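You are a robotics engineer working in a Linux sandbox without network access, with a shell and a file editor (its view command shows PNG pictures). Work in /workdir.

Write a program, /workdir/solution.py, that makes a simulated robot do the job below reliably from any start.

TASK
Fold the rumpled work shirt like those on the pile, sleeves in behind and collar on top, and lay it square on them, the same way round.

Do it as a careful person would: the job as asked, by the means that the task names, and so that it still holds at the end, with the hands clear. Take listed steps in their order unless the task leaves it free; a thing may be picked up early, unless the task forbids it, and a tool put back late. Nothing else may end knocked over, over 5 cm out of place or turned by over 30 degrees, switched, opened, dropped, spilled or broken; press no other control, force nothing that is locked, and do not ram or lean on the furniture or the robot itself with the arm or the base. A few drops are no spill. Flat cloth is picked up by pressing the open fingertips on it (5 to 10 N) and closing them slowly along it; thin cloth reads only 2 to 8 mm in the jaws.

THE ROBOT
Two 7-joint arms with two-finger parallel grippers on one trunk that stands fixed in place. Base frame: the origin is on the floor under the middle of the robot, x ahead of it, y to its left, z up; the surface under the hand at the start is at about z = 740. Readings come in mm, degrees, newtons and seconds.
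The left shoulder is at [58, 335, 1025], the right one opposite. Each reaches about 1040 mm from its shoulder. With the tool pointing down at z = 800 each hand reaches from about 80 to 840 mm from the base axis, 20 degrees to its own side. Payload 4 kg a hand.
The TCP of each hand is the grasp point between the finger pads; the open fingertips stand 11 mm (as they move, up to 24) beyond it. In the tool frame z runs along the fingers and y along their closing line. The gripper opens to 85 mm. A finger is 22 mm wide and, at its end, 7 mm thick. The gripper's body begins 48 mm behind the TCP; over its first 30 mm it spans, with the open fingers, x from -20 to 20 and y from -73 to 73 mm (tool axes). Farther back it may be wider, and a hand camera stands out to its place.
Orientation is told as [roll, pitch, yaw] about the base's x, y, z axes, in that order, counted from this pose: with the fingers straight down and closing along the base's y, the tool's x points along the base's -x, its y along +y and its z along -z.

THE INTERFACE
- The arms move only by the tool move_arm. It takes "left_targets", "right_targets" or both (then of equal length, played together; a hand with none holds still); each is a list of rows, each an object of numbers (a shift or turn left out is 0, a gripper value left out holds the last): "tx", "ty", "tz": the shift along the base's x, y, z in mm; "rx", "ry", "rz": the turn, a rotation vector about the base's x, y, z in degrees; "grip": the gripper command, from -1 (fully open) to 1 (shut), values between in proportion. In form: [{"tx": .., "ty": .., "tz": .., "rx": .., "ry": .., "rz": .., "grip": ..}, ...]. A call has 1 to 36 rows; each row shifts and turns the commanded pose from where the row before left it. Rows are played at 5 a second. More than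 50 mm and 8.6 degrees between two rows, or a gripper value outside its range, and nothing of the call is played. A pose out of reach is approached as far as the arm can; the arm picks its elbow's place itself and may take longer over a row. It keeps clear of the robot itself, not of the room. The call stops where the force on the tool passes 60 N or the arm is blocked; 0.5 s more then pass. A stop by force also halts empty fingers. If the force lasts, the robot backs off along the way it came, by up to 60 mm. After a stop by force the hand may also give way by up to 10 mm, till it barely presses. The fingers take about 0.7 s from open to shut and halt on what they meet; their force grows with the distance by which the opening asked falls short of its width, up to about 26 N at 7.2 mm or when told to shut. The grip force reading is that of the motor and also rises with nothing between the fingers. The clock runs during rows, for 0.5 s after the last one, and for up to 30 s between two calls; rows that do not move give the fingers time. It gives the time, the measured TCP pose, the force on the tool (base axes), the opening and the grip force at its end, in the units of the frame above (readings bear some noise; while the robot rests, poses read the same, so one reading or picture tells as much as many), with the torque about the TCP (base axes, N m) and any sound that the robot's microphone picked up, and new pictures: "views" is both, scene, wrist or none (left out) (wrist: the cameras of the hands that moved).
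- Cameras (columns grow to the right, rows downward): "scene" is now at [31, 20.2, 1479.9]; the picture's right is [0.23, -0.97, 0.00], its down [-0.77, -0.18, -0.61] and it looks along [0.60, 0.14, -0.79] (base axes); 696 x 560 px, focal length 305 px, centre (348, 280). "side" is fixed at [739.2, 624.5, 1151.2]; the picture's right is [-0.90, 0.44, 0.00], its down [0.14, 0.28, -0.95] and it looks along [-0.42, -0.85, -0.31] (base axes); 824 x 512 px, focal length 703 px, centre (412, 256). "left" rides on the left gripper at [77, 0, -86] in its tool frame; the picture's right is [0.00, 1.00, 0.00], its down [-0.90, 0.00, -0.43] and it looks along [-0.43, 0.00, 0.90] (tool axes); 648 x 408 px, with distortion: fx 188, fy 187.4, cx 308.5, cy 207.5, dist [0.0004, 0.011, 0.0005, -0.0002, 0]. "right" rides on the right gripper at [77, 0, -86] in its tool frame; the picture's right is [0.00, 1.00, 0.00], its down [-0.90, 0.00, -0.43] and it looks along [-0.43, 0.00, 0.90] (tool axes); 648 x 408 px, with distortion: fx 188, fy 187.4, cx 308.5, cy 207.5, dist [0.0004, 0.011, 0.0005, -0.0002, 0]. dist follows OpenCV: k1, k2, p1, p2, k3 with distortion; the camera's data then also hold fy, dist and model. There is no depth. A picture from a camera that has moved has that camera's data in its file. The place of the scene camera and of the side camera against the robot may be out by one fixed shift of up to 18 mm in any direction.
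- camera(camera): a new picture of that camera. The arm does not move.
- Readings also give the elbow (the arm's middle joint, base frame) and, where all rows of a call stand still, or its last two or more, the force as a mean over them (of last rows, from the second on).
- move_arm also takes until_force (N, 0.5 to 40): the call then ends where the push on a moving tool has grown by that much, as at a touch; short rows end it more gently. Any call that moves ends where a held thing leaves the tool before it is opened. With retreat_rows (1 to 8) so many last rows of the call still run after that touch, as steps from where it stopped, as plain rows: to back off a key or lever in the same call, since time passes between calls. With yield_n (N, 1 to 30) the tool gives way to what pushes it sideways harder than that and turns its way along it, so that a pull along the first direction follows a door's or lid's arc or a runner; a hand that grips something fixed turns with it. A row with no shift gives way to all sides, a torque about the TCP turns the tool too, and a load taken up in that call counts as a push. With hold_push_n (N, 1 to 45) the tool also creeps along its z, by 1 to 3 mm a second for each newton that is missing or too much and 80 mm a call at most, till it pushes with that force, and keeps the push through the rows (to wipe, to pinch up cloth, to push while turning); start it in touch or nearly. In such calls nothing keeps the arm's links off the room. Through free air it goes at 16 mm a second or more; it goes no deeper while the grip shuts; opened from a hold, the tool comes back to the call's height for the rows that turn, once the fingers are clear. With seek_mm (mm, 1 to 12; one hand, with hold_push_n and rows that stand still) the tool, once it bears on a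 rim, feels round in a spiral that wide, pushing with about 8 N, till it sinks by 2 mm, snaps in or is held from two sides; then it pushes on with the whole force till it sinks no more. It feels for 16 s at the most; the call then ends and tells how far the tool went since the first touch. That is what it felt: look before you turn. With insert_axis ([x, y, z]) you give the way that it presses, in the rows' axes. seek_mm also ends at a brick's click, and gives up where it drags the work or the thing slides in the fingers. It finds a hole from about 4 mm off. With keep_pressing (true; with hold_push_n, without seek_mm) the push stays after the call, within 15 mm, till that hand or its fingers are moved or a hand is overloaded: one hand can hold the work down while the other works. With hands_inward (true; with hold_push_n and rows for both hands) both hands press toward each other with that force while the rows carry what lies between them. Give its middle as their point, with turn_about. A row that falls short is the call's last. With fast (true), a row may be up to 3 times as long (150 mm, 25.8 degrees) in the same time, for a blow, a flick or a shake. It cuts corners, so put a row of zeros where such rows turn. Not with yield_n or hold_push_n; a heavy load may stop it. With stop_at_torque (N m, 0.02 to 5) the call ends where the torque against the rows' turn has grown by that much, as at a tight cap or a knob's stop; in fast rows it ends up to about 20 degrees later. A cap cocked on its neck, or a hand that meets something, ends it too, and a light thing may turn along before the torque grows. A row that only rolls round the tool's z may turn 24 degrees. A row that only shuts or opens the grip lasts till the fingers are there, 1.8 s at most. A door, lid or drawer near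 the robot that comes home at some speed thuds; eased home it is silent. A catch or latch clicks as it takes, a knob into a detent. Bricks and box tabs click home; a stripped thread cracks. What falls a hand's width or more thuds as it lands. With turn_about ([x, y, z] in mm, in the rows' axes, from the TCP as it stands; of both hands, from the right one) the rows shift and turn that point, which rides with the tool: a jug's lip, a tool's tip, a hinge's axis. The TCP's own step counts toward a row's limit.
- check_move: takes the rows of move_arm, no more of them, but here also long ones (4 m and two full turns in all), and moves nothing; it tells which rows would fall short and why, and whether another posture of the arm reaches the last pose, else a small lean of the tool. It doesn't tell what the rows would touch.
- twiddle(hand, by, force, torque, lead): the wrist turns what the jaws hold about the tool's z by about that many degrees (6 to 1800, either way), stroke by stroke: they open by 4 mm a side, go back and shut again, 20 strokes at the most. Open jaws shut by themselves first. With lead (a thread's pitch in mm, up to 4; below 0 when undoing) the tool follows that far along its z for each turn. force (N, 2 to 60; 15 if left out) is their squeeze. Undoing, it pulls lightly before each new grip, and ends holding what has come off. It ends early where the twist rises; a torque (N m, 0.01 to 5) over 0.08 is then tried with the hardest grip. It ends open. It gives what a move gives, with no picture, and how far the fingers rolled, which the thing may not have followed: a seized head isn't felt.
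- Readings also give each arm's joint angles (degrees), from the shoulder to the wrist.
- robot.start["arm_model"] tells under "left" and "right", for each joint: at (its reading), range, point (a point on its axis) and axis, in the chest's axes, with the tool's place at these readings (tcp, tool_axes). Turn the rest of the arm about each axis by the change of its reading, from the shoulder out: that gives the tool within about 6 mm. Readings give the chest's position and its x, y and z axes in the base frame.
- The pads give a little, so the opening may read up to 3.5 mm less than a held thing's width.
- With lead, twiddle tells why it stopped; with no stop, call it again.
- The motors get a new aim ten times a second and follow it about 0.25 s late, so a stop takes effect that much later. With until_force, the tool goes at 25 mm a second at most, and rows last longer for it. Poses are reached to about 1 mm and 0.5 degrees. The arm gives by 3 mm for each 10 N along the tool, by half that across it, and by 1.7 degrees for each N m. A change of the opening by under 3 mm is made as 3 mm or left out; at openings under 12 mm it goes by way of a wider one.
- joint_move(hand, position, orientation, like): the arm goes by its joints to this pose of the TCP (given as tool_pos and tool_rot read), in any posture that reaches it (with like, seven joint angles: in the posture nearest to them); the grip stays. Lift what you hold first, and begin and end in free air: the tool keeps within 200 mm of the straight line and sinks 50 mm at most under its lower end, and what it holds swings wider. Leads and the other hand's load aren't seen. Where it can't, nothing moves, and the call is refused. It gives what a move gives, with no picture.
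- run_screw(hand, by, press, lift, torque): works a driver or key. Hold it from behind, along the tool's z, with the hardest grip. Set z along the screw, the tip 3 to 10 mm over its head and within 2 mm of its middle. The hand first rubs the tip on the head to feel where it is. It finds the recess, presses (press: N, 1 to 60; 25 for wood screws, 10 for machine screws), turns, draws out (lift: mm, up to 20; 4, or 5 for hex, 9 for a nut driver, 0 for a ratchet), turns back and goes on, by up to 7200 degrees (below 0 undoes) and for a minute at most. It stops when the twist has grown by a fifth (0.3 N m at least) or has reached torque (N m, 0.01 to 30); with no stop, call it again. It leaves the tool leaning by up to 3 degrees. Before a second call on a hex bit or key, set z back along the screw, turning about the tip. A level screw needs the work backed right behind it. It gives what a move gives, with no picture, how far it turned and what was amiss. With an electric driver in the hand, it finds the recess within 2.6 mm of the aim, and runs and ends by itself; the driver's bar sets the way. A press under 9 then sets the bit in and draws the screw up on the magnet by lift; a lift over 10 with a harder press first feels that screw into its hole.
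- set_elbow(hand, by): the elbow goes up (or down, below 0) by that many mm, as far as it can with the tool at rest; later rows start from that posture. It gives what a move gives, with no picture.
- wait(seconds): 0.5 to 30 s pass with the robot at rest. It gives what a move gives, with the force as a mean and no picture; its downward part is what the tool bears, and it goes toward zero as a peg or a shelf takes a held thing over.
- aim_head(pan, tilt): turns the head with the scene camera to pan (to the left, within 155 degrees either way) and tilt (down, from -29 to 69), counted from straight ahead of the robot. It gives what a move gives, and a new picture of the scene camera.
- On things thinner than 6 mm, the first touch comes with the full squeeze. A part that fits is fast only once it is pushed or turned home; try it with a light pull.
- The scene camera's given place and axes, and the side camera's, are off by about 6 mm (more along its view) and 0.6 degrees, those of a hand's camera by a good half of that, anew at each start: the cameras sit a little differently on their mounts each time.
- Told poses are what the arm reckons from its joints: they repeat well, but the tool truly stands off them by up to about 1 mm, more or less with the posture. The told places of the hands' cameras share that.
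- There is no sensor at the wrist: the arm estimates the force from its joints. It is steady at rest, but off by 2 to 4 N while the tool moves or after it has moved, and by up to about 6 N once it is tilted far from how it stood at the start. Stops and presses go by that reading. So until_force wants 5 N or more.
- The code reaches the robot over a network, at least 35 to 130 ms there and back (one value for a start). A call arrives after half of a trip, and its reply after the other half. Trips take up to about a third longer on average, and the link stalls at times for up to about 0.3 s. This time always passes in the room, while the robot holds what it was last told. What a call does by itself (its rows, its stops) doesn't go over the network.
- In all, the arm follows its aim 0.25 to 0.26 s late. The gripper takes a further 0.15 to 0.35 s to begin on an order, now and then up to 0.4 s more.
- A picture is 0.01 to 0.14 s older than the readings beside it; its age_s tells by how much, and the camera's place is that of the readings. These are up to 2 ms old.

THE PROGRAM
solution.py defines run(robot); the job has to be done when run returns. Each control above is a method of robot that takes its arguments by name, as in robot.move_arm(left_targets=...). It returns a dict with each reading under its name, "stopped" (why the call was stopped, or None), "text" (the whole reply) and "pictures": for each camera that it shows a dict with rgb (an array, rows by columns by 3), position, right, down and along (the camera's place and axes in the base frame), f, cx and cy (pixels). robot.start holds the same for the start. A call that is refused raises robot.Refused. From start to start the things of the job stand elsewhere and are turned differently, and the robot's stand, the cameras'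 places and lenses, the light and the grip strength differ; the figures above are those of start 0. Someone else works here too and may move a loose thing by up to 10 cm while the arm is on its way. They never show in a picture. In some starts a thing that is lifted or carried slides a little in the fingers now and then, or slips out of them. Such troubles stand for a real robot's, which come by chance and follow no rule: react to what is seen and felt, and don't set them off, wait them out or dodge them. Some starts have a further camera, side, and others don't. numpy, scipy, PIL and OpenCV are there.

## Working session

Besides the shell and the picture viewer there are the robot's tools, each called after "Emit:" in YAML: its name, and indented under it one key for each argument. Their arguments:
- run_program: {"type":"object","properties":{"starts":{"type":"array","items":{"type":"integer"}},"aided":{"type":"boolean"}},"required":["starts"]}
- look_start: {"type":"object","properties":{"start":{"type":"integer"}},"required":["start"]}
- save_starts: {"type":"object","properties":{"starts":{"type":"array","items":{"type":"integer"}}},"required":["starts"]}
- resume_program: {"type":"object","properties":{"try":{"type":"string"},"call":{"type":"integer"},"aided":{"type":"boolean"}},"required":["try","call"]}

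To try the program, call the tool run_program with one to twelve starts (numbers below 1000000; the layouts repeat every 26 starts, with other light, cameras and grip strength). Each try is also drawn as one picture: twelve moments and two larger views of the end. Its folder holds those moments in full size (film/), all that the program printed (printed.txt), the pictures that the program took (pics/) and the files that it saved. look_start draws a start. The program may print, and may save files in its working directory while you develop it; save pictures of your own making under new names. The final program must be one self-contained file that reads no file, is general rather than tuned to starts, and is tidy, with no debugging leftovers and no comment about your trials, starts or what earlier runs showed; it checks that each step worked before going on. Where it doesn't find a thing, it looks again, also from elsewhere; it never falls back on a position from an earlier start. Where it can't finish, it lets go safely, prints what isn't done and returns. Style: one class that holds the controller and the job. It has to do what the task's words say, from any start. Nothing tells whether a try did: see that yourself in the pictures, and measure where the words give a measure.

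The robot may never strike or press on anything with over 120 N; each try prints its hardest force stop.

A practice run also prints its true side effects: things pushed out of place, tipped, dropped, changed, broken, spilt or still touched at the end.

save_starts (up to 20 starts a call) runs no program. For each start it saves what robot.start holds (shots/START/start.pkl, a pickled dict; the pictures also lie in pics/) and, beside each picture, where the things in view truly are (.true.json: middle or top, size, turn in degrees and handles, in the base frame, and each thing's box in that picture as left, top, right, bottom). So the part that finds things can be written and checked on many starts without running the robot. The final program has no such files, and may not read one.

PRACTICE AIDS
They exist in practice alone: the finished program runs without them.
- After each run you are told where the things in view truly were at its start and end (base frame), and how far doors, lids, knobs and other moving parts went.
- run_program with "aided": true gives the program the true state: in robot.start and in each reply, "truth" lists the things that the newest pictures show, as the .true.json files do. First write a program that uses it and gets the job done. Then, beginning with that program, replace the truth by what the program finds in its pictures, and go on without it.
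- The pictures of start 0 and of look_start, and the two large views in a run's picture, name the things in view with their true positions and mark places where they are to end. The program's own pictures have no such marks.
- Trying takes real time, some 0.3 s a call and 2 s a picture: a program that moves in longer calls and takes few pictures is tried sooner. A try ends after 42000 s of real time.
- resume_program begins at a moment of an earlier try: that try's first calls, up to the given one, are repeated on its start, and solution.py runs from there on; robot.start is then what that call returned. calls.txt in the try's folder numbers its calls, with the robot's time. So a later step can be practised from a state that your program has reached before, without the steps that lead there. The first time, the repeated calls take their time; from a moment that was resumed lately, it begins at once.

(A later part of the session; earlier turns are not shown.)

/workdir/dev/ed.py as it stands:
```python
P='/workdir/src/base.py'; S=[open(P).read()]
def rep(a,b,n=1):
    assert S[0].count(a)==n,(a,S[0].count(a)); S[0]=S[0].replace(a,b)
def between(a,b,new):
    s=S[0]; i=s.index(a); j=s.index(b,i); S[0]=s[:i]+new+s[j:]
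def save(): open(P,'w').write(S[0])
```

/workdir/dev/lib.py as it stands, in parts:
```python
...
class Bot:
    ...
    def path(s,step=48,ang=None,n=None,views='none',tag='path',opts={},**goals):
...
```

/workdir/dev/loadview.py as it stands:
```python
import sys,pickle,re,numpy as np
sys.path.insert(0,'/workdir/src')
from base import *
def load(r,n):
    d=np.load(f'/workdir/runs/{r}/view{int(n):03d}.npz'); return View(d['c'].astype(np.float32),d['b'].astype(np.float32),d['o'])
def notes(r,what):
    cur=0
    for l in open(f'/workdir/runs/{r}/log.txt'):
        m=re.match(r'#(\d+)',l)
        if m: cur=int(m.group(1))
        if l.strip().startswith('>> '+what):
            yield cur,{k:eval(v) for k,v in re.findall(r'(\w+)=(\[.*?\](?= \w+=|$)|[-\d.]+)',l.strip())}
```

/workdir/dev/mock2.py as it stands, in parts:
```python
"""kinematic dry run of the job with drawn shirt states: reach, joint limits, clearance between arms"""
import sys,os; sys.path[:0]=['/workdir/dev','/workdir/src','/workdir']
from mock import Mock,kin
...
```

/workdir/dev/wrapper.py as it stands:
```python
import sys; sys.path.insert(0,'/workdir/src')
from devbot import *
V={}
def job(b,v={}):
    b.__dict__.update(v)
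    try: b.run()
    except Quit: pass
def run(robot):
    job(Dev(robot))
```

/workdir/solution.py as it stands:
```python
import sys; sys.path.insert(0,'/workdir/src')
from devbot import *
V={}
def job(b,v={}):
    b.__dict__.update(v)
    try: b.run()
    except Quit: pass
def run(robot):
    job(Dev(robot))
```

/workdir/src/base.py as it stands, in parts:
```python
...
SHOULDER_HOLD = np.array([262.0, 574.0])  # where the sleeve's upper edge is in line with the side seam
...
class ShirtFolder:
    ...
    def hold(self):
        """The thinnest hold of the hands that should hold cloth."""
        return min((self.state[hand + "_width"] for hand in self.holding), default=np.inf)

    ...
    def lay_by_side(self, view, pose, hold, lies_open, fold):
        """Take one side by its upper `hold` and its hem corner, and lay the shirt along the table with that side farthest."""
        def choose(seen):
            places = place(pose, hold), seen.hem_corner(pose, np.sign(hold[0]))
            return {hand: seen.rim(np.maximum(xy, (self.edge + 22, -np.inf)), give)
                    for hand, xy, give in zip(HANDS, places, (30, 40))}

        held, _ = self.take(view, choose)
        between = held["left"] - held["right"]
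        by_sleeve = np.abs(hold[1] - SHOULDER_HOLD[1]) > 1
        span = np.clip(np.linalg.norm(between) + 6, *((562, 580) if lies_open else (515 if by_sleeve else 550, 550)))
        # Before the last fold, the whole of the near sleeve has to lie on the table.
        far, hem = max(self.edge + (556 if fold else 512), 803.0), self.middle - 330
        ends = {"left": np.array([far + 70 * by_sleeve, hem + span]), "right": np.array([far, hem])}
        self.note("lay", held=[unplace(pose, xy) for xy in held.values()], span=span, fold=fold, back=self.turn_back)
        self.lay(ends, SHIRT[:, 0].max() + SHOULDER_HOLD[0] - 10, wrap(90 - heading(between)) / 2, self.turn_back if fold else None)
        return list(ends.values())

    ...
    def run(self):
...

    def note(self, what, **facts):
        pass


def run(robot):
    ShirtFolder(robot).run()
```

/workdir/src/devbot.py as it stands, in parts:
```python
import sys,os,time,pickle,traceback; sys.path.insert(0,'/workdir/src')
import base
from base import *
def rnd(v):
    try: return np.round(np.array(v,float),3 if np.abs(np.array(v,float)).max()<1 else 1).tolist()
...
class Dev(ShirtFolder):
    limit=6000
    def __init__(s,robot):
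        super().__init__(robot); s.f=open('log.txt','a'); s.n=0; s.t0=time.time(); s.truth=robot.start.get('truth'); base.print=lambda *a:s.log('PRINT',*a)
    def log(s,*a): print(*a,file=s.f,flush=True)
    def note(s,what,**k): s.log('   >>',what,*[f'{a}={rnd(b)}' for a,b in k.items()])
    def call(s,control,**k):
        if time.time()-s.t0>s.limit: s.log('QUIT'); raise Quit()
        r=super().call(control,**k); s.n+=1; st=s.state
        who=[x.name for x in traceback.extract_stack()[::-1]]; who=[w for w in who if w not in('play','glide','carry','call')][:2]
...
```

```bash
cd /workdir; cat > /tmp/e.py <<'E'
import sys; sys.path.insert(0,'/workdir/dev')
from ed import *
rep('''        by_sleeve = np.abs(hold[1] - SHOULDER_HOLD[1]) > 1
        span = np.clip(np.linalg.norm(between) + 6, *((562, 580) if lies_open else (515 if by_sleeve else 550, 550)))
''','''        out = np.clip(2 * (SHOULDER_HOLD[1] - hold[1]), 0, 85)  # how far out on the sleeve the left hand holds
        span = np.clip(np.linalg.norm(between) + 6, 562, 580) if lies_open else 550 - 0.35 * out
''')
rep('far + 70 * by_sleeve','far + out')
save()
E
python /tmp/e.py; cat > dev/build.py <<'E'
# build.py dev [limit] | final : writes a self-contained /workdir/solution.py
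import sys,re
s=open('/workdir/src/base.py').read()
if sys.argv[1]=='dev':
    s=s[:s.rindex('\n\ndef run(robot):')]
    d=open('/workdir/src/devbot.py').read()
    d=d.replace("; sys.path.insert(0,'/workdir/src')",'').replace('import base\nfrom base import *\n','').replace("base.print=lambda *a:s.log('PRINT',*a)","globals()['print']=lambda *a:s.log('PRINT',*a)")
    d=d.replace("def log(s,*a): print(*a,file=s.f,flush=True)","def log(s,*a): s.f.write(' '.join(map(str,a))+'\\n'); s.f.flush()")
    if sys.argv[2:]: d=d.replace('limit=6000','limit='+sys.argv[2])
    s+='\n\n'+d+'\nV={}\ndef job(b,v={}):\n    b.__dict__.update(v)\n    try: b.run()\n    except Quit: pass\ndef run(robot):\n    job(Dev(robot))\n'
else:
    s=s.replace('''\n    def note(self, what, **facts):\n        pass\n''','')
    s=re.sub(r'\n +self\.note\(.*','',s)
open('/workdir/solution.py','w').write(s)
E
cp dev/wrapper.py solution.py; cat dev/dry.py; timeout 500 python dev/mock2.py 3 18 22 2>&1 | cut -c1-200 | tail -40
```

```text
import sys; sys.path[:0]=['/workdir/src']
from devbot import *
import base,os
LAY={1:(322,392,(676,-653,8)),3:(362,442,(688,-643,-11)),6:(270,242,(572,-747,16)),8:(220,392,(534,-698,17)),10:(270,940,(540,-139,7)),18:(322,880,(599,-58,-2)),22:(366,342,(640,-737,-10)),21:(268,342,(624,-582,14)),5:(220,792,(503,-158,-16)),11:(220,442,(457,-483,10)),25:(270,742,(573,-236,22)),20:(318,292,(612,-725,-8))}
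class D(Dev):
    def draw(s,poly,text=None):
        m=region(poly); c=np.full(m.shape+(3,),110,np.float32); c[m]=(55,95,150); b=m*np.float32(1)
        if text is not None:
            t=region(text); c[t]=200; b[t]=0
        return View(c,b,outlines(m,100)[0])
    def survey(s,*a):
        s.scan({"left": s.middle + 210, "right": s.middle - 210}); s.k+=1+(s.k==4); P=(s.axis,s.middle-332,90); S=whole(SHIRT); x=s.edge+270
        box=lambda x0,x1,y0,y1:[(x0,y0),(x1,y0),(x1,y1),(x0,y1)]
        if s.k<=2: return s.draw(np.array([(x,s.middle-90)+125*toward(a) for a in range(0,360,20)]))
        if s.k==3:
            far=min(s.edge+530,850); h=np.array([far,s.middle-360]); p=np.array([0,0,139.]); p[:2]=h-place(p,(-240,0))
            return s.draw(place(p,np.vstack([SHIRT[1:]*[-1,1],SHIRT[:4:-1],[(300,480)]])))
        S[:,0]=np.minimum(S[:,0],255)
        if s.k==4: return s.draw(place(P,S),place(P,box(-60,60,460,480)))
        if s.k==6: S[:,0]=np.minimum(S[:,0],np.where(S[:,1]<10,120,FOLD))
        if s.k>=7: w=np.where((S[:,1]<10)&(s.k==7),118,FOLD); S[:,0]=np.clip(S[:,0],-w,w)
        if s.k==8:
            S[:,1]=np.maximum(S[:,1],316); e=place(s.pile,whole(FOLDED))[:,1].max()
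            P=(s.axis,min(s.middle-332,max(300,e+375)-620),90)
        return s.draw(place(P,S))
    def find_workspace(s): s.scan({"left": 290, "right": -290}); s.locate_pile()
    def shirt_in(s,c,b): x,y=s.edge+310,min(s.middle-170,170)+130; return s.draw(np.array([(x,y),(x-60,y+300),(x+60,y+300)]))
    def view_pile(s,*a):
        y=s.pile[1]
        s.park("left",y+560)
        s.scan({"right": max(y, -640.0)}); return s.draw(place(s.pile,whole(FOLDED)),place(s.pile,[(-60,0),(60,0),(60,20),(-60,20)]))
    def dump(s,v): pass
    def check_hold(s): pass
    def hold(s): return 8
    def call(s,control,**k):
        if 'views' in k: k['views']='none'
        if control=='camera': return {'pictures':{'right':None}}
        r=dict(super().call(control,**k)); r['pictures']={'left':None,'right':None}
        s.log('        J',*[np.round(s.state[h+'_joint angles']).astype(int).tolist() for h in HANDS],'swivel',*[round(s.swivel(h)) for h in HANDS])
        open('texts.txt','a').write(f"#{s.n}\n{r['text']}\n")
        return r
    def setup(b,i):
        base.top_view=lambda *a:(0,MAP_X*0)
        b.k=0; b.edge,left,pile=LAY[i]; b.pile=np.array(pile,float)
        right=place(b.pile,whole(FOLDED))[:,1].max()+8; b.room=left-right
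        b.middle=float(np.clip(100,min(right+380,(left+right)/2),max(left-380,(left+right)/2))); b.axis=float(max(b.edge+355,595)); b.want=int(os.environ.get('C',1))
== 3 t 265 middle 62
#78 [156.4|2] fold_hem<fold_and_stack(13) L[617, 244, 778] t17 j3,7:-9,22 R[817, 244, 778] t46 j3,7:2,-35  CLOSE 8 (12, 4, 2)
#79 [158.0|2] release<fold_hem(5) L[611, 272, 868] t16 j3,7:-14,28 R[822, 272, 868] t52 j3,7:2,-36  CLOSE 8 (0, 4, 2)
#98 [190.8|2] pinch_layers<take(4) L[839, 29, 752] t35 j3,7:9,-31 R[593, 29, 751] t33 j3,7:-30,13  CLOSE 33 (2, 2, 4)
== 18 t 222 middle 470
#75 [151.6|2] fold_hem<fold_and_stack(9) L[779, -142, 810] t28 j3,7:-3,-34 R[579, -142, 810] t16 j3,7:-5,5  CLOSE 31 (8, 2, 4)
#76 [154.8|2] fold_hem<fold_and_stack(13) L[777, 401, 778] t2 j3,7:-5,4 R[577, 400, 778] t40 j3,7:0,-24  CLOSE 36 (0, 2, 4)
== 22 t 269 middle -38
#79 [159.2|2] fold_hem<fold_and_stack(14) L[621, 194, 778] t18 j3,7:-14,10 R[820, 194, 778] t40 j3,7:1,-34  CLOSE 14 (13, 4, 2)
#80 [160.8|2] release<fold_hem(5) L[615, 222, 868] t17 j3,7:-21,17 R[826, 222, 868] t46 j3,7:1,-35  CLOSE 14 (0, 4, 2)
#81 [162.6|2] scan<survey(6) L[732, 172, 1075] t18 j3,7:-10,-18 R[732, -248, 1075] t18 j3,7:0,-8  CLOSE 37 (0, 4, 2)
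#97 [191.6|2] approach<pinch_layers(6) L[783, -38, 839] t30 j3,7:-5,-30 R[572, -68, 843] t24 j3,7:-11,8  CLOSE 26 (5, 2, 4)
#98 [193.0|2] pinch_layers<take(4) L[836, -37, 749] t30 j3,7:-5,-26 R[603, -38, 748] t24 j3,7:-10,8  CLOSE 31 (0, 2, 4)
#99 [194.4|2] pinch_layers<take(4) L[843, -20, 753] t40 j3,7:6,-41 R[597, -21, 751] t32 j3,7:-31,20  CLOSE 9 (2, 2, 4)
#100 [198.0|2] stack<fold_and_stack(15) L[842, 39, 1096] t38 j3,7:-20,-6 R[597, 39, 1097] t41 j3,7:8,-9  CLOSE 24 (0, 2, 4)
```

```bash
cd /workdir; cp src/base.py dev/base_025.py; python dev/build.py dev 8000; python -c "
import ast,solution; print(solution.Dev.limit)"; grep -n "workdir" solution.py
```

```text
8000
```

Emit:
run_program:
  starts: [116,178,81,96,99,98]

```text
start 116: the program ran to its end; ended at 548 s after 227 calls; force stops 0; side effects: ws shirt is still touched; picture: runs/025_start116/film.png
truly, at the start (base frame, mm): rumpled work shirt middle [556.0, -23.0, 785.0], its own corners (two of the hem, then the upper outer ends) [[554.0, -11.0, 795.0], [478.0, -61.0, 741.0], [530.0, -17.0, 741.0], [597.0, -141.0, 741.0]], the middle of its top edge [564.0, -61.0, 744.0], 13% lying open; boxed cell middle [618.0, 455.0, 750.0], turned 5.0 degrees
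truly, at the end (base frame, mm): rumpled work shirt middle [745.0, 84.0, 750.0], its own corners (two of the hem, then the upper outer ends) [[811.0, -273.0, 750.0], [594.0, -190.0, 742.0], [603.0, 311.0, 769.0], [552.0, 165.0, 747.0]], the middle of its top edge [855.0, 370.0, 746.0], 48% lying open; boxed cell middle [618.0, 455.0, 750.0], turned 5.0 degrees; brown accessory box lid flap middle [583.0, 578.0, 741.0], turned to 0.0 degrees (shut 90.0, open 0.0); brown accessory box lid middle [583.0, 674.0, 741.0], turned to 0.0 degrees (shut 90.0, open 0.0); brown accessory box left lid wing middle [694.0, 671.0, 741.0], turned to 0.0 degrees (shut 90.0, open 0.0); brown accessory box right lid wing middle [472.0, 671.0, 741.0], turned to 0.0 degrees (shut 90.0, open 0.0); folded work shirt middle [620.0, -601.0, 769.0], turned -101.0 degrees
truly, parts that move: brown accessory box lid flap turns from 90 (shut) to 0 (open) degrees: 0 at the start, 0 to 0 on the way, 0 at the end; brown accessory box left lid wing turns from 90 (shut) to 0 (open) degrees: 0 at the start, 0 to 0 on the way, 0 at the end; brown accessory box lid turns from 90 (shut) to 0 (open) degrees: 0 at the start, 0 to 0 on the way, 0 at the end; brown accessory box left back ear turns from 90 (shut) to 0 (open) degrees: 0 at the start, 0 to 0 on the way, 0 at the end; brown accessory box right lid wing turns from 90 (shut) to 0 (open) degrees: 0 at the start, 0 to 0 on the way, 0 at the end; brown accessory box back wall turns from 90 (shut) to 0 (open) degrees: -0 at the start, -0 to -0 on the way, -0 at the end

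start 178: the program ran to its end; ended at 594 s after 247 calls; force stops 0; side effects: ws shirt is still touched; picture: runs/025_start178/film.png
truly, at the start (base frame, mm): rumpled work shirt middle [666.0, -125.0, 785.0], its own corners (two of the hem, then the upper outer ends) [[670.0, -113.0, 795.0], [579.0, -117.0, 741.0], [647.0, -106.0, 741.0], [640.0, -247.0, 741.0]], the middle of its top edge [654.0, -161.0, 744.0], 13% lying open; boxed cell middle [618.0, 355.0, 750.0], turned 5.0 degrees
truly, at the end (base frame, mm): rumpled work shirt middle [655.0, -28.0, 746.0], its own corners (two of the hem, then the upper outer ends) [[733.0, -366.0, 747.0], [490.0, -390.0, 753.0], [357.0, 137.0, 736.0], [763.0, 192.0, 746.0]], the middle of its top edge [677.0, 270.0, 742.0], 76% lying open; boxed cell middle [618.0, 355.0, 750.0], turned 5.0 degrees; brown accessory box lid flap middle [583.0, 478.0, 741.0], turned to 0.0 degrees (shut 90.0, open 0.0); folded work shirt middle [649.0, -758.0, 769.0], turned -98.0 degrees; folded work shirt middle [652.0, -769.0, 749.0], turned -101.0 degrees; brown accessory box right lid wing middle [472.0, 571.0, 741.0], turned to 0.0 degrees (shut 90.0, open 0.0)
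truly, parts that move: brown accessory box lid flap turns from 90 (shut) to 0 (open) degrees: 0 at the start, 0 to 0 on the way, 0 at the end; brown accessory box left lid wing turns from 90 (shut) to 0 (open) degrees: 0 at the start, 0 to 0 on the way, 0 at the end; brown accessory box lid turns from 90 (shut) to 0 (open) degrees: 0 at the start, 0 to 0 on the way, 0 at the end; brown accessory box left back ear turns from 90 (shut) to 0 (open) degrees: 0 at the start, 0 to 0 on the way, 0 at the end; brown accessory box right lid wing turns from 90 (shut) to 0 (open) degrees: 0 at the start, 0 to 0 on the way, 0 at the end; brown accessory box back wall turns from 90 (shut) to 0 (open) degrees: -0 at the start, -0 to -0 on the way, -0 at the end; brown accessory box right back ear turns from 90 (shut) to 0 (open) degrees: 0 at the start, 0 to 0 on the way, 0 at the end

start 81: the program ran to its end; ended at 623 s after 278 calls; force stops 0; side effects: ws shirt is still touched; picture: runs/025_start81/film.png
truly, at the start (base frame, mm): rumpled work shirt middle [597.0, 32.0, 785.0], its own corners (two of the hem, then the upper outer ends) [[592.0, 43.0, 795.0], [528.0, -20.0, 741.0], [570.0, 33.0, 741.0], [661.0, -76.0, 741.0]], the middle of its top edge [613.0, -3.0, 744.0], 13% lying open
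truly, at the end (base frame, mm): rumpled work shirt middle [728.0, 85.0, 751.0], its own corners (two of the hem, then the upper outer ends) [[763.0, -270.0, 749.0], [703.0, -260.0, 747.0], [669.0, 272.0, 775.0], [756.0, 290.0, 751.0]], the middle of its top edge [688.0, 362.0, 776.0], 43% lying open; boxed cell middle [618.0, 455.0, 750.0], turned 5.0 degrees; brown accessory box lid flap middle [583.0, 578.0, 741.0], turned to 0.0 degrees (shut 90.0, open 0.0); brown accessory box left lid wing middle [694.0, 671.0, 741.0], turned to 0.0 degrees (shut 90.0, open 0.0); brown accessory box lid middle [583.0, 674.0, 741.0], turned to 0.0 degrees (shut 90.0, open 0.0); brown accessory box right lid wing middle [472.0, 671.0, 741.0], turned to 0.0 degrees (shut 90.0, open 0.0); brown accessory box back wall middle [583.0, 775.0, 741.0], turned to -0.0 degrees (shut 90.0, open 0.0); brown accessory box left back ear middle [704.0, 776.0, 741.0], turned to 0.0 degrees (shut 90.0, open 0.0)
truly, parts that move: brown accessory box lid flap turns from 90 (shut) to 0 (open) degrees: 0 at the start, 0 to 0 on the way, 0 at the end; brown accessory box left lid wing turns from 90 (shut) to 0 (open) degrees: 0 at the start, 0 to 0 on the way, 0 at the end; brown accessory box lid turns from 90 (shut) to 0 (open) degrees: 0 at the start, 0 to 0 on the way, 0 at the end; brown accessory box left back ear turns from 90 (shut) to 0 (open) degrees: 0 at the start, 0 to 0 on the way, 0 at the end; brown accessory box back wall turns from 90 (shut) to 0 (open) degrees: -0 at the start, -0 to -0 on the way, -0 at the end; brown accessory box right lid wing turns from 90 (shut) to 0 (open) degrees: 0 at the start, 0 to 0 on the way, 0 at the end; brown accessory box right back ear turns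 from 90 (shut) to 0 (open) degrees: 0 at the start, 0 to 0 on the way, 0 at the end

start 96: the program ran to its end; ended at 207 s after 94 calls; force stops 0; side effects: none; picture: runs/025_start96/film.png
truly, at the start (base frame, mm): rumpled work shirt middle [541.0, 495.0, 785.0], its own corners (two of the hem, then the upper outer ends) [[542.0, 507.0, 795.0], [456.0, 482.0, 741.0], [519.0, 509.0, 741.0], [545.0, 370.0, 741.0]], the middle of its top edge [538.0, 457.0, 744.0], 13% lying open; folded work shirt middle [604.0, -51.0, 769.0], turned -90.0 degrees; folded work shirt middle [610.0, -60.0, 749.0], turned -93.0 degrees
truly, at the end (base frame, mm): rumpled work shirt middle [669.0, 496.0, 748.0], its own corners (two of the hem, then the upper outer ends) [[680.0, 143.0, 754.0], [661.0, 148.0, 757.0], [677.0, 655.0, 792.0], [717.0, 699.0, 748.0]], the middle of its top edge [662.0, 794.0, 742.0], 48% lying open; boxed cell middle [568.0, 905.0, 750.0], turned 5.0 degrees
truly, parts that move: brown accessory box left lid wing turns from 90 (shut) to 0 (open) degrees: 0 at the start, 0 to 0 on the way, 0 at the end; brown accessory box lid flap turns from 90 (shut) to 0 (open) degrees: 0 at the start, 0 to 0 on the way, 0 at the end; brown accessory box lid turns from 90 (shut) to 0 (open) degrees: 0 at the start, 0 to 0 on the way, 0 at the end

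start 99: the program ran to its end; ended at 547 s after 221 calls; force stops 0; side effects: none; picture: runs/025_start99/film.png
truly, at the start (base frame, mm): rumpled work shirt middle [516.0, -131.0, 785.0], its own corners (two of the hem, then the upper outer ends) [[520.0, -120.0, 795.0], [429.0, -126.0, 741.0], [496.0, -113.0, 741.0], [494.0, -254.0, 741.0]], the middle of its top edge [504.0, -168.0, 744.0], 13% lying open; boxed cell middle [518.0, 355.0, 750.0], turned 5.0 degrees
truly, at the end (base frame, mm): rumpled work shirt middle [612.0, -588.0, 792.0], its own corners (two of the hem, then the upper outer ends) [[727.0, -474.0, 788.0], [770.0, -638.0, 795.0], [708.0, -638.0, 797.0], [690.0, -542.0, 798.0]], the middle of its top edge [775.0, -540.0, 781.0], 28% lying open; boxed cell middle [518.0, 355.0, 750.0], turned 5.0 degrees; brown accessory box lid flap middle [483.0, 478.0, 741.0], turned to 0.0 degrees (shut 90.0, open 0.0)
truly, parts that move: brown accessory box lid flap turns from 90 (shut) to 0 (open) degrees: 0 at the start, 0 to 0 on the way, 0 at the end; brown accessory box left lid wing turns from 90 (shut) to 0 (open) degrees: 0 at the start, 0 to 0 on the way, 0 at the end; brown accessory box lid turns from 90 (shut) to 0 (open) degrees: 0 at the start, 0 to 0 on the way, 0 at the end; brown accessory box left back ear turns from 90 (shut) to 0 (open) degrees: 0 at the start, 0 to 0 on the way, 0 at the end; brown accessory box right lid wing turns from 90 (shut) to 0 (open) degrees: 0 at the start, 0 to 0 on the way, 0 at the end; brown accessory box back wall turns from 90 (shut) to 0 (open) degrees: -0 at the start, -0 to -0 on the way, -0 at the end; brown accessory box right back ear turns from 90 (shut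) to 0 (open) degrees: 0 at the start, 0 to 0 on the way, 0 at the end

start 98: the program ran to its end; ended at 326 s after 143 calls; force stops 0; side effects: none; picture: runs/025_start98/film.png
truly, at the start (base frame, mm): rumpled work shirt middle [569.0, -90.0, 785.0], its own corners (two of the hem, then the upper outer ends) [[571.0, -79.0, 795.0], [484.0, -100.0, 741.0], [547.0, -75.0, 741.0], [568.0, -216.0, 741.0]], the middle of its top edge [565.0, -128.0, 744.0], 13% lying open; boxed cell middle [568.0, 305.0, 750.0], turned 5.0 degrees
truly, at the end (base frame, mm): rumpled work shirt middle [600.0, -733.0, 792.0], its own corners (two of the hem, then the upper outer ends) [[739.0, -666.0, 786.0], [740.0, -894.0, 775.0], [706.0, -801.0, 799.0], [685.0, -682.0, 805.0]], the middle of its top edge [771.0, -733.0, 781.0], 29% lying open; boxed cell middle [568.0, 305.0, 750.0], turned 5.0 degrees; brown accessory box lid flap middle [533.0, 428.0, 741.0], turned to 0.0 degrees (shut 90.0, open 0.0); brown accessory box right lid wing middle [422.0, 521.0, 741.0], turned to 0.0 degrees (shut 90.0, open 0.0); brown accessory box lid middle [533.0, 524.0, 741.0], turned to 0.0 degrees (shut 90.0, open 0.0)
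truly, parts that move: brown accessory box lid flap turns from 90 (shut) to 0 (open) degrees: 0 at the start, 0 to 0 on the way, 0 at the end; brown accessory box right lid wing turns from 90 (shut) to 0 (open) degrees: 0 at the start, 0 to 0 on the way, 0 at the end; brown accessory box lid turns from 90 (shut) to 0 (open) degrees: 0 at the start, 0 to 0 on the way, 0 at the end; brown accessory box left lid wing turns from 90 (shut) to 0 (open) degrees: 0 at the start, 0 to 0 on the way, 0 at the end; brown accessory box left back ear turns from 90 (shut) to 0 (open) degrees: 0 at the start, 0 to 0 on the way, 0 at the end; brown accessory box back wall turns from 90 (shut) to 0 (open) degrees: -0 at the start, -0 to -0 on the way, -0 at the end
```

```bash
cd /workdir; cat dev/sum.sh; bash dev/sum.sh 025 | cut -c1-200
```

```text
#!/bin/bash
for d in /workdir/runs/$1_start*; do echo "=== ${d##*/}"; python3 - $d/log.txt <<'P'
import sys,re
n=0;last=''
for l in open(sys.argv[1]):
    m=re.match(r'#(\d+) \[([\d.]+)\|(\d+)',l)
    if m: n=m.group(1); t=int(m.group(3))//60; continue
    l=l.strip().replace(', ',',').replace('>> ','')
    l=re.sub(r'(\d\d+)\.\d+',r'\1',l); l=re.sub(r'\.0\b','',l)
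    if l.startswith('flat?'):
        g=dict(re.findall(r'(\w+)=(\[[^]]*\]|\S+)',l))
        if float(g['collar'])>9 or float(g['near'])<120: continue
    elif l.startswith('side '):
        if float(re.search(r'cost=(\S+)',l).group(1))>13.5: continue
    elif not re.match('PRINT|lay |tail|sides|package|placed|true|stack|returned|QUIT',l): continue
    if l!=last: print(f'{n}/{t}m',l[:280])
    last=l
P
done
=== 025_start116
40/11m tail y=-100 tail=[632,73] half=303
45/18m flat? pose=[773,-203,73] collar=8.3 length=582 skew=8.6 hem=5.7 near=224 far=14 up=0 creases=0.053 excess=[-150,-53]
45/18m side sign=1 pose=[906,412,266] cost=10 expected=0 up=0
58/29m tail y=-100 tail=[611,-57] half=360
64/34m flat? pose=[946,-305,102] collar=5.6 length=721 skew=17 hem=13 near=194 far=-72 up=0 creases=0.041 excess=[-102,-190]
78/42m tail y=-100 tail=[662,-145] half=360
83/47m flat? pose=[950,-303,111] collar=7.1 length=653 skew=8.8 hem=7.3 near=209 far=-17 up=0 creases=0.034 excess=[-22,-124]
97/57m tail y=-100 tail=[552,-107] half=360
103/63m flat? pose=[937,-306,101] collar=8.2 length=677 skew=1 hem=7.2 near=221 far=-40 up=0 creases=0.035 excess=[-129,-173]
103/63m side sign=-1 pose=[918,-279,101] cost=10 expected=0 up=0
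118/71m tail y=-100 tail=[619,-113] half=360
124/75m flat? pose=[791,-305,93] collar=8.2 length=659 skew=0.592 hem=8 near=187 far=66 up=0 creases=0.076 excess=[-40,-57]
124/75m side sign=1 pose=[641,325,296] cost=5.6 expected=0 up=0
124/75m side sign=-1 pose=[797,-282,92] cost=10 expected=0 up=0
136/83m tail y=-100 tail=[523,-119] half=360
142/88m flat? pose=[1014,-187,136] collar=1.5 length=667 skew=1.1 hem=2.9 near=247 far=-136 up=0 creases=0.009 excess=[138,-184]
142/88m side sign=-1 pose=[986,-182,136] cost=3.5 expected=1 up=0
149/89m lay held=[[-254,561],[-214,1]] span=550 fold=0 back=[181,167]
156/94m flat? pose=[672,-265,94] collar=1.3 length=642 skew=0.847 hem=4.6 near=232 far=224 up=1 creases=0.025 excess=[188,95]
163/97m lay held=[[-238,569],[-227,27]] span=562 fold=1 back=[181,167]
170/102m flat? pose=[697,-265,87] collar=1.3 length=656 skew=0.534 hem=1.1 near=224 far=134 up=0 creases=0.032 excess=[-7,10]
180/106m sides held=[[-323,522],[-228,13]] stops=[-7.4,-41] pose=[697,-265,87] error=[-9.2,-7.2] edges=[[-113,135],[-118,136],[-121,133],[-127,127],[-128,117]] neck=[-0,656]
188/113m package pose=[714,-7.4,89] edges=[[-126,131],[-133,134],[-132,133],[-125,127],[-125,124],[-122,123],[-123,122]] ends=[[27,349],[20,374],[13,357],[-37,366],[21,353]] neck=[10,355]
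188/113m PRINT The folded shirt measures 252 by 376 mm.
188/113m PRINT Attempt 1 did not work out: the folded shirt is not of the pile's size.
216/127m tail y=-100 tail=[609,-99] half=360
227/134m QUIT
=== 025_start178
43/13m tail y=-204 tail=[615,-119] half=347
48/18m flat? pose=[1032,-211,137] collar=1.4 length=623 skew=2.6 hem=1.7 near=246 far=-185 up=0 creases=0.002 excess=[121,-236]
48/18m side sign=-1 pose=[1043,-229,139] cost=7.6 expected=1 up=0
53/22m lay held=[[-250,555],[-225,30]] span=550 fold=0 back=[181,167]
59/27m flat? pose=[678,-370,91] collar=1.3 length=659 skew=2 hem=1.9 near=231 far=226 up=1 creases=0.026 excess=[115,99]
66/29m lay held=[[-258,566],[-229,17]] span=562 fold=1 back=[181,167]
73/34m flat? pose=[712,-374,90] collar=1.1 length=668 skew=1.3 hem=0.069 near=242 far=134 up=0 creases=0.003 excess=[2.1,8.6]
82/38m sides held=[[-321,549],[-230,10]] stops=[-0.1,-41] pose=[712,-374,90] error=[-15,-6.2] edges=[[-115,124],[-119,133],[-120,130],[-117,126],[-110,127]] neck=[-4.2,666]
82/38m PRINT Attempt 1 did not work out: the sides are not folded straight.
91/39m flat? pose=[838,-376,89] collar=7.4 length=644 skew=17 hem=0.576 near=242 far=-2.4 up=0 creases=0.111 excess=[-139,-126]
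101/46m tail y=-204 tail=[623,-183] half=360
107/51m flat? pose=[986,-370,107] collar=6.6 length=683 skew=11 hem=3 near=236 far=-93 up=0 creases=0.049 excess=[-109,-202]
120/59m tail y=-204 tail=[614,-239] half=360
125/63m side sign=1 pose=[994,70,203] cost=13 expected=1 up=0
125/63m side sign=-1 pose=[995,-171,157] cost=12 expected=1 up=0
130/66m lay held=[[-356,507],[-225,36]] span=520 fold=0 back=[183,175]
136/70m flat? pose=[705,-400,95] collar=4.8 length=563 skew=10 hem=3.9 near=236 far=223 up=0 creases=0.004 excess=[177,100]
136/70m side sign=1 pose=[560,221,293] cost=12 expected=0 up=0
136/70m side sign=-1 pose=[773,228,250] cost=12 expected=1 up=0
141/72m lay held=[[-277,523],[-217,17]] span=520 fold=0 back=[183,175]
147/77m flat? pose=[740,-377,83] collar=1.4 length=651 skew=4.5 hem=0.641 near=228 far=192 up=1 creases=0.064 excess=[80,68]
152/79m lay held=[[-248,549],[-229,6.9]] span=562 fold=1 back=[183,175]
159/84m flat? pose=[719,-368,89] collar=1.5 length=658 skew=0.299 hem=3.1 near=224 far=124 up=0 creases=0.04 excess=[-5.8,-2.1]
169/90m sides held=[[-323,522],[-228,21]] stops=[-22,-60] pose=[719,-368,89] error=[-11,-16] edges=[[-105,114],[-114,121],[-117,126],[-122,123],[-131,120]] neck=[-1.2,657]
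179/97m package pose=[725,-42,91] edges=[[-125,123],[-122,122],[-123,123],[-124,126],[-127,127],[-128,128],[-129,126]] ends=[[9.3,319],[4.4,350],[-3.4,327],[-3.1,335],[0,312]] neck=[6.2,324]
179/97m PRINT The folded shirt measures 250 by 350 mm.
179/97m PRINT Attempt 2 did not work out: the folded shirt is not of the pile's size.
201/108m tail y=-204 tail=[518,-196] half=360
207/111m flat? pose=[638,-330,67] collar=7.9 length=641 skew=4.1 hem=0.224 near=233 far=99 up=0 creases=0.116 excess=[-84,51]
207/111m side sign=-1 pose=[676,-355,78] cost=11 expected=0 up=0
211/114m lay held=[[-242,568],[-235,28]] span=550 fold=0 back=[177,173]
217/118m flat? pose=[719,-378,86] collar=1.5 length=641 skew=1 hem=0.506 near=214 far=138 up=0 creases=0.027 excess=[4.8,65]
222/119m lay held=[[-255,564],[-229,7.6]] span=563 fold=0 back=[177,173]
228/123m flat? pose=[746,-381,95] collar=1.1 length=656 skew=2.2 hem=6.4 near=229 far=187 up=1 creases=0.007 excess=[92,63]
233/125m lay held=[[-262,572],[-226,34]] span=562 fold=1 back=[177,173]
241/130m flat? pose=[719,-391,93] collar=1.2 length=660 skew=2.6 hem=1.2 near=241 far=118 up=0 creases=0.005 excess=[12,-1.2]
247/134m QUIT
=== 025_start81
42/12m tail y=-102 tail=[611,63] half=307
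47/18m flat? pose=[563,-47,60] collar=5.4 length=517 skew=10 hem=0.76 near=147 far=168 up=0 creases=0.051 excess=[-22,156]
47/18m side sign=1 pose=[904,401,242] cost=7.6 expected=0 up=0
62/27m tail y=-102 tail=[544,-109] half=360
82/38m tail y=-102 tail=[577,-109] half=360
89/43m flat? pose=[862,-284,91] collar=8.1 length=650 skew=10 hem=15 near=159 far=7.6 up=0 creases=0.119 excess=[-122,-120]
89/43m side sign=-1 pose=[986,-260,105] cost=13 expected=1 up=0
103/50m tail y=-102 tail=[545,-89] half=360
109/55m side sign=1 pose=[991,199,204] cost=11 expected=1 up=0
109/55m side sign=-1 pose=[989,-90,153] cost=12 expected=1 up=0
114/57m lay held=[[-341,496],[-230,31]] span=520 fold=0 back=[181,167]
120/62m flat? pose=[699,-313,98] collar=5 length=581 skew=11 hem=7.3 near=210 far=237 up=0 creases=0.036 excess=[191,118]
120/62m side sign=1 pose=[556,312,294] cost=13 expected=0 up=0
120/62m side sign=-1 pose=[774,320,250] cost=12 expected=1 up=0
125/64m lay held=[[-291,526],[-228,10]] span=520 fold=0 back=[181,167]
130/68m flat? pose=[701,-264,84] collar=1.5 length=643 skew=3.7 hem=2.2 near=233 far=217 up=1 creases=0.04 excess=[93,98]
147/71m lay held=[[-253,552],[-226,-1.7]] span=562 fold=1 back=[181,167]
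153/76m flat? pose=[735,-273,91] collar=2.2 length=657 skew=0.552 hem=3.4 near=235 far=113 up=0 creases=0.048 excess=[-12,-11]
164/80m sides held=[[-321,525],[-228,23]] stops=[-15,-62] pose=[735,-273,91] error=[-14,-12] edges=[[-124,105],[-119,108],[-121,115],[-124,115],[-131,123]] neck=[-1.8,657]
164/80m PRINT Attempt 1 did not work out: the sides are not folded straight.
173/81m flat? pose=[853,-276,101] collar=5.4 length=676 skew=12 hem=13 near=184 far=-4.9 up=0 creases=0.079 excess=[-51,-113]
183/88m tail y=-102 tail=[616,-121] half=360
188/92m flat? pose=[932,-317,102] collar=5.8 length=694 skew=3.8 hem=21 near=138 far=-38 up=0 creases=0.057 excess=[-104,-158]
188/92m side sign=-1 pose=[939,-264,99] cost=12 expected=0 up=0
201/100m tail y=-102 tail=[612,-157] half=360
207/103m side sign=1 pose=[991,181,203] cost=12 expected=1 up=0
207/103m side sign=-1 pose=[990,-79,155] cost=12 expected=1 up=0
212/105m lay held=[[-351,504],[-225,26]] span=520 fold=0 back=[168,155]
218/110m flat? pose=[737,-304,105] collar=4 length=602 skew=13 hem=13 near=192 far=200 up=0 creases=0.05 excess=[174,87]
235/116m lay held=[[-221,569],[-234,56]] span=562 fold=0 back=[168,155]
240/121m flat? pose=[740,-287,100] collar=4.1 length=616 skew=3 hem=4.5 near=234 far=190 up=1 creases=0.031 excess=[115,73]
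246/122m lay held=[[-246,543],[-229,29]] span=562 fold=1 back=[168,155]
254/127m flat? pose=[761,-270,94] collar=2.4 length=634 skew=4.9 hem=0.947 near=248 far=104 up=0 creases=0.047 excess=[-5.5,-18]
265/130m sides held=[[-310,517],[-230,14]] stops=[-33,-80] pose=[761,-270,94] error=[-21,-19] edges=[[-127,102],[-117,109],[-113,122],[-112,124],[-115,134]] neck=[0.1,632]
265/130m PRINT Attempt 2 did not work out: the sides are not folded straight.
274/131m flat? pose=[876,-265,91] collar=7.5 length=598 skew=21 hem=0.834 near=235 far=-14 up=0 creases=0.099 excess=[-143,-139]
278/133m QUIT
=== 025_start96
44/11m tail y=170 tail=[567,272] half=338
49/18m flat? pose=[1028,309,133] collar=2.8 length=597 skew=6 hem=8.2 near=250 far=-174 up=0 creases=0.005 excess=[96,-217]
49/18m side sign=-1 pose=[1047,279,134] cost=5 expected=1 up=0
53/20m lay held=[[-250,558],[-222,18]] span=550 fold=0 back=[181,167]
58/25m flat? pose=[635,126,94] collar=1.2 length=653 skew=2.1 hem=2.9 near=235 far=232 up=1 creases=0.012 excess=[119,104]
64/27m lay held=[[-247,569],[-228,21]] span=562 fold=1 back=[181,167]
71/33m flat? pose=[657,135,88] collar=1.8 length=654 skew=2.8 hem=0.415 near=240 far=131 up=0 creases=0.03 excess=[-7.2,7.3]
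81/39m sides held=[[-327,533],[-229,11]] stops=[-4.1,-43] pose=[657,135,88] error=[-14,-8.8] edges=[[-112,129],[-119,131],[-120,130],[-122,121],[-119,118]] neck=[-5,653]
81/39m PRINT Attempt 1 did not work out: the sides are not folded straight.
83/39m PRINT Attempt 2 did not work out: it found no way there; nothing moved.
85/39m PRINT Attempt 3 did not work out: it found no way there; nothing moved.
87/39m PRINT Attempt 4 did not work out: it found no way there; nothing moved.
89/39m PRINT Not done: the shirt is not folded and stacked (it found no way there; nothing moved); it found no way there; nothing moved; it found no way there; nothing moved.
=== 025_start98
44/15m tail y=-258 tail=[593,-182] half=352
49/21m flat? pose=[1086,-342,135] collar=2.4 length=670 skew=1.3 hem=9.4 near=228 far=-196 up=0 creases=0 excess=[57,-245]
49/21m side sign=-1 pose=[1081,-312,138] cost=9.4 expected=1 up=0
55/23m lay held=[[-247,555],[-243,36]] span=550 fold=0 back=[181,167]
61/28m flat? pose=[618,-432,92] collar=1.2 length=652 skew=0.826 hem=2.3 near=229 far=232 up=1 creases=0.025 excess=[118,102]
68/30m lay held=[[-248,567],[-228,18]] span=562 fold=1 back=[181,167]
75/35m flat? pose=[662,-431,89] collar=0.873 length=665 skew=0.829 hem=0.02 near=241 far=129 up=0 creases=0.007 excess=[-2.6,2.4]
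85/39m sides held=[[-329,541],[-229,10]] stops=[2.7,-48] pose=[662,-431,89] error=[-12,-1.8] edges=[[-124,129],[-126,129],[-123,132],[-124,127],[-120,125]] neck=[-2.4,664]
94/44m package pose=[667,-100,91] edges=[[-126,125],[-127,128],[-129,129],[-128,130],[-127,128],[-128,127],[-127,126]] ends=[[4.9,335],[2.1,346],[-1.3,326],[-0.8,341],[0.5,322]] neck=[0.5,326]
94/44m PRINT The folded shirt measures 256 by 346 mm.
116/50m stack pose=[667,-100,91] held=[[109,31],[-110,35]] hang=301
125/59m placed edges=[[-130,132],[-137,133],[-144,147],[-153,158],[-152,166]] ends=[[-179,151],[-181,173],[-177,166],[-176,181],[-174,165]] print=[-7.1,4.1] slant=4.3 creases=0.029
125/59m PRINT On the pile it overhangs by 26 mm,and its print is 7 mm out of place.
141/63m returned pose=[606,-736,-4.2] home=[614,-734,-5.1]
143/63m PRINT The shirt lies folded on the pile.
=== 025_start99
42/14m tail y=-204 tail=[555,-139] half=339
47/20m flat? pose=[980,-233,137] collar=3.8 length=627 skew=0.407 hem=2.8 near=223 far=-163 up=0 creases=0.001 excess=[101,-210]
47/20m side sign=-1 pose=[1007,-225,141] cost=10 expected=1 up=0
53/22m lay held=[[-251,555],[-250,50]] span=550 fold=0 back=[181,167]
58/27m flat? pose=[590,-388,93] collar=1.2 length=652 skew=1.9 hem=3.8 near=233 far=239 up=1 creases=0.001 excess=[124,111]
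63/29m lay held=[[-255,562],[-228,24]] span=562 fold=1 back=[181,167]
70/34m flat? pose=[591,-372,88] collar=1.1 length=666 skew=0.266 hem=0.25 near=240 far=138 up=0 creases=0.007 excess=[-1.7,14]
80/38m sides held=[[-314,534],[-229,8.6]] stops=[-10,-36] pose=[591,-372,88] error=[-15,-14] edges=[[-103,130],[-108,137],[-113,131],[-118,122],[-119,122]] neck=[-7.6,661]
80/38m PRINT Attempt 1 did not work out: the sides are not folded straight.
89/38m flat? pose=[736,-378,101] collar=4.7 length=680 skew=12 hem=11 near=189 far=-5.6 up=0 creases=0.085 excess=[-49,-108]
101/48m tail y=-205 tail=[513,-235] half=340
106/52m flat? pose=[732,-372,94] collar=5.2 length=642 skew=5.8 hem=14 near=167 far=79 up=0 creases=0.04 excess=[-44,-49]
106/52m side sign=1 pose=[710,257,283] cost=13 expected=0 up=0
106/52m side sign=-1 pose=[729,-368,80] cost=13 expected=0 up=0
121/62m tail y=-205 tail=[367,-237] half=340
126/66m flat? pose=[803,-158,136] collar=1.3 length=484 skew=4.7 hem=43 near=233 far=-67 up=1 creases=0.035 excess=[-11,-129]
126/66m side sign=-1 pose=[920,-226,142] cost=6.4 expected=1 up=1
132/67m lay held=[[-258,564],[-206,6]] span=550 fold=0 back=[179,181]
137/71m flat? pose=[619,-374,99] collar=2.3 length=621 skew=3.5 hem=7.5 near=233 far=201 up=0 creases=0.043 excess=[175,78]
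143/72m lay held=[[-236,566],[-228,41]] span=562 fold=0 back=[179,181]
149/78m flat? pose=[612,-373,88] collar=1.3 length=647 skew=3.4 hem=1.8 near=243 far=184 up=1 creases=0.046 excess=[38,65]
154/79m lay held=[[-262,572],[-229,2.9]] span=576 fold=1 back=[179,181]
160/84m flat? pose=[600,-366,90] collar=1.7 length=666 skew=2 hem=1.1 near=237 far=124 up=0 creases=0.003 excess=[0.6,-2.6]
170/88m sides held=[[-299,537],[-228,13]] stops=[-39,-67] pose=[600,-366,90] error=[-1.6,-4.6] edges=[[-125,118],[-124,119],[-127,126],[-130,125],[-131,128]] neck=[-3.1,663]
178/96m package pose=[593,-30,89] edges=[[-129,130],[-130,130],[-130,129],[-130,131],[-131,130],[-129,130],[-130,129]] ends=[[-0.7,325],[-2.2,339],[-1.3,318],[-0.4,337],[2.1,314]] neck=[-7,320]
178/96m PRINT The folded shirt measures 260 by 340 mm.
195/99m stack pose=[593,-30,89] held=[[111,35],[-111,32]] hang=294
203/108m placed edges=[[-130,139],[-136,131],[-151,137],[-162,144],[-165,142]] ends=[[-181,149],[-184,173],[-179,163],[-178,176],[-177,159]] print=[-6,-4.8] slant=0.051 creases=0.069
203/108m PRINT On the pile it overhangs by 25 mm,and its print is 9 mm out of place.
219/110m returned pose=[626,-587,15] home=[625,-587,14]
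221/110m PRINT The shirt lies folded on the pile.
```

```bash
cd /workdir; tail -22 runs/025_start96/log.txt | cut -c1-220; python dev/stk.py 025_start98 025_start99; cp view/h.png view/s.png; python dev/folds.py h 025_start178/01 025_start96/0 025_start99/01 025_start116/0; python - <<'E'
import cv2
im=cv2.imread('/workdir/view/h.png'); cv2.imwrite('/workdir/view/h.png',cv2.resize(im,None,fx=.7,fy=.7,interpolation=cv2.INTER_AREA))
E
```

```text
#74 [180.8|2036] approach<pinch(4) L[342, 675, 846] w44.4 t0 F1 j3,7:12,24 R[429, 151, 846] w44.0 t0 F2 j3,7:-30,68 
#75 [182.2|2039] raise_elbows<approach(0) L[341, 675, 846] w44.4 t0 F1 j3,7:12,24 R[429, 152, 846] w44.0 t0 F1 j3,7:-14,76  right hand out of reach, approached as far as the arm can: row 1
#76 [186.4|2137] pinch<take(6) L[341, 675, 755] w4.0 t0 F2 j3,7:10,26 R[429, 152, 755] w2.4 t0 F2 j3,7:-14,75 
#77 [189.9|2261] fold_over<fold_side(14) L[665, 684, 762] w4.0 t0 F2 j3,7:11,0 R[614, 149, 755] w2.4 t3 F2 j3,7:-14,91 
#78 [192.7|2347] release<fold_side(5) L[701, 683, 851] w24.0 t5 F2 j3,7:12,-3 R[661, 149, 844] w23.6 t12 F4 j3,7:-14,93 
#79 [196.3|2355] scan<survey(7) L[705, 684, 1076] w85.2 t20 F0 j3,7:7,30 R[706, 265, 1076] w84.8 t43 F1 j3,7:41,-30 
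#80 [197.7|2359] scan<survey(3) L[468, 685, 1075] w85.2 t0 F1 j3,7:7,43 R[468, 265, 1075] w84.8 t19 F2 j3,7:43,-45 
#81 [199.0|2361] raise_elbows<scan(0) L[468, 685, 1075] w85.2 t0 F0 j3,7:7,43 R[468, 265, 1075] w84.8 t19 F0 j3,7:31,-47  right hand out of reach, approached as far as the arm can: row 1
   >> sides held=[[-327.1, 533.4], [-229.2, 11.3]] stops=[-4.1, -43.5] pose=[657.9, 135.6, 88.9] error=[-14.9, -8.8] edges=[[-112.8, 129.4], [-119.0, 131.2], [-120.0, 130.3], [-122.9, 121.3], [-119.3, 118.9]] neck=[-5.0,
PRINT Attempt 1 did not work out: the sides are not folded straight.
#82 [200.9|2366] let_go<start_over(1) L[468, 685, 1076] w50.0 t0 F0 j3,7:7,43 R[468, 265, 1075] w84.8 t19 F0 j3,7:31,-47 
#83 [202.3|2370] let_go<start_over(1) L[468, 685, 1076] w50.0 t0 F0 j3,7:7,43 R[468, 265, 1075] w49.6 t19 F0 j3,7:31,-47 
PRINT Attempt 2 did not work out: it found no way there; nothing moved.
#84 [203.2|2372] let_go<start_over(1) L[468, 685, 1076] w50.0 t0 F0 j3,7:7,43 R[468, 265, 1075] w49.6 t19 F0 j3,7:31,-47 
#85 [204.0|2374] let_go<start_over(1) L[468, 685, 1076] w50.0 t0 F0 j3,7:7,43 R[468, 265, 1075] w49.6 t19 F0 j3,7:31,-47 
PRINT Attempt 3 did not work out: it found no way there; nothing moved.
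#86 [204.8|2375] let_go<start_over(1) L[468, 685, 1076] w50.0 t0 F0 j3,7:7,43 R[468, 265, 1075] w49.6 t19 F0 j3,7:31,-47 
#87 [205.6|2377] let_go<start_over(1) L[468, 685, 1076] w50.0 t0 F0 j3,7:7,43 R[468, 265, 1075] w49.6 t19 F0 j3,7:31,-47 
PRINT Attempt 4 did not work out: it found no way there; nothing moved.
#88 [206.4|2378] let_go<run(1) L[468, 685, 1076] w50.0 t0 F0 j3,7:7,43 R[468, 265, 1075] w49.6 t19 F0 j3,7:31,-47 
#89 [207.2|2380] let_go<run(1) L[468, 685, 1076] w50.0 t0 F1 j3,7:7,43 R[468, 265, 1075] w49.6 t19 F0 j3,7:31,-47 
PRINT Not done: the shirt is not folded and stacked (it found no way there; nothing moved); it found no way there; nothing moved; it found no way there; nothing moved.
```

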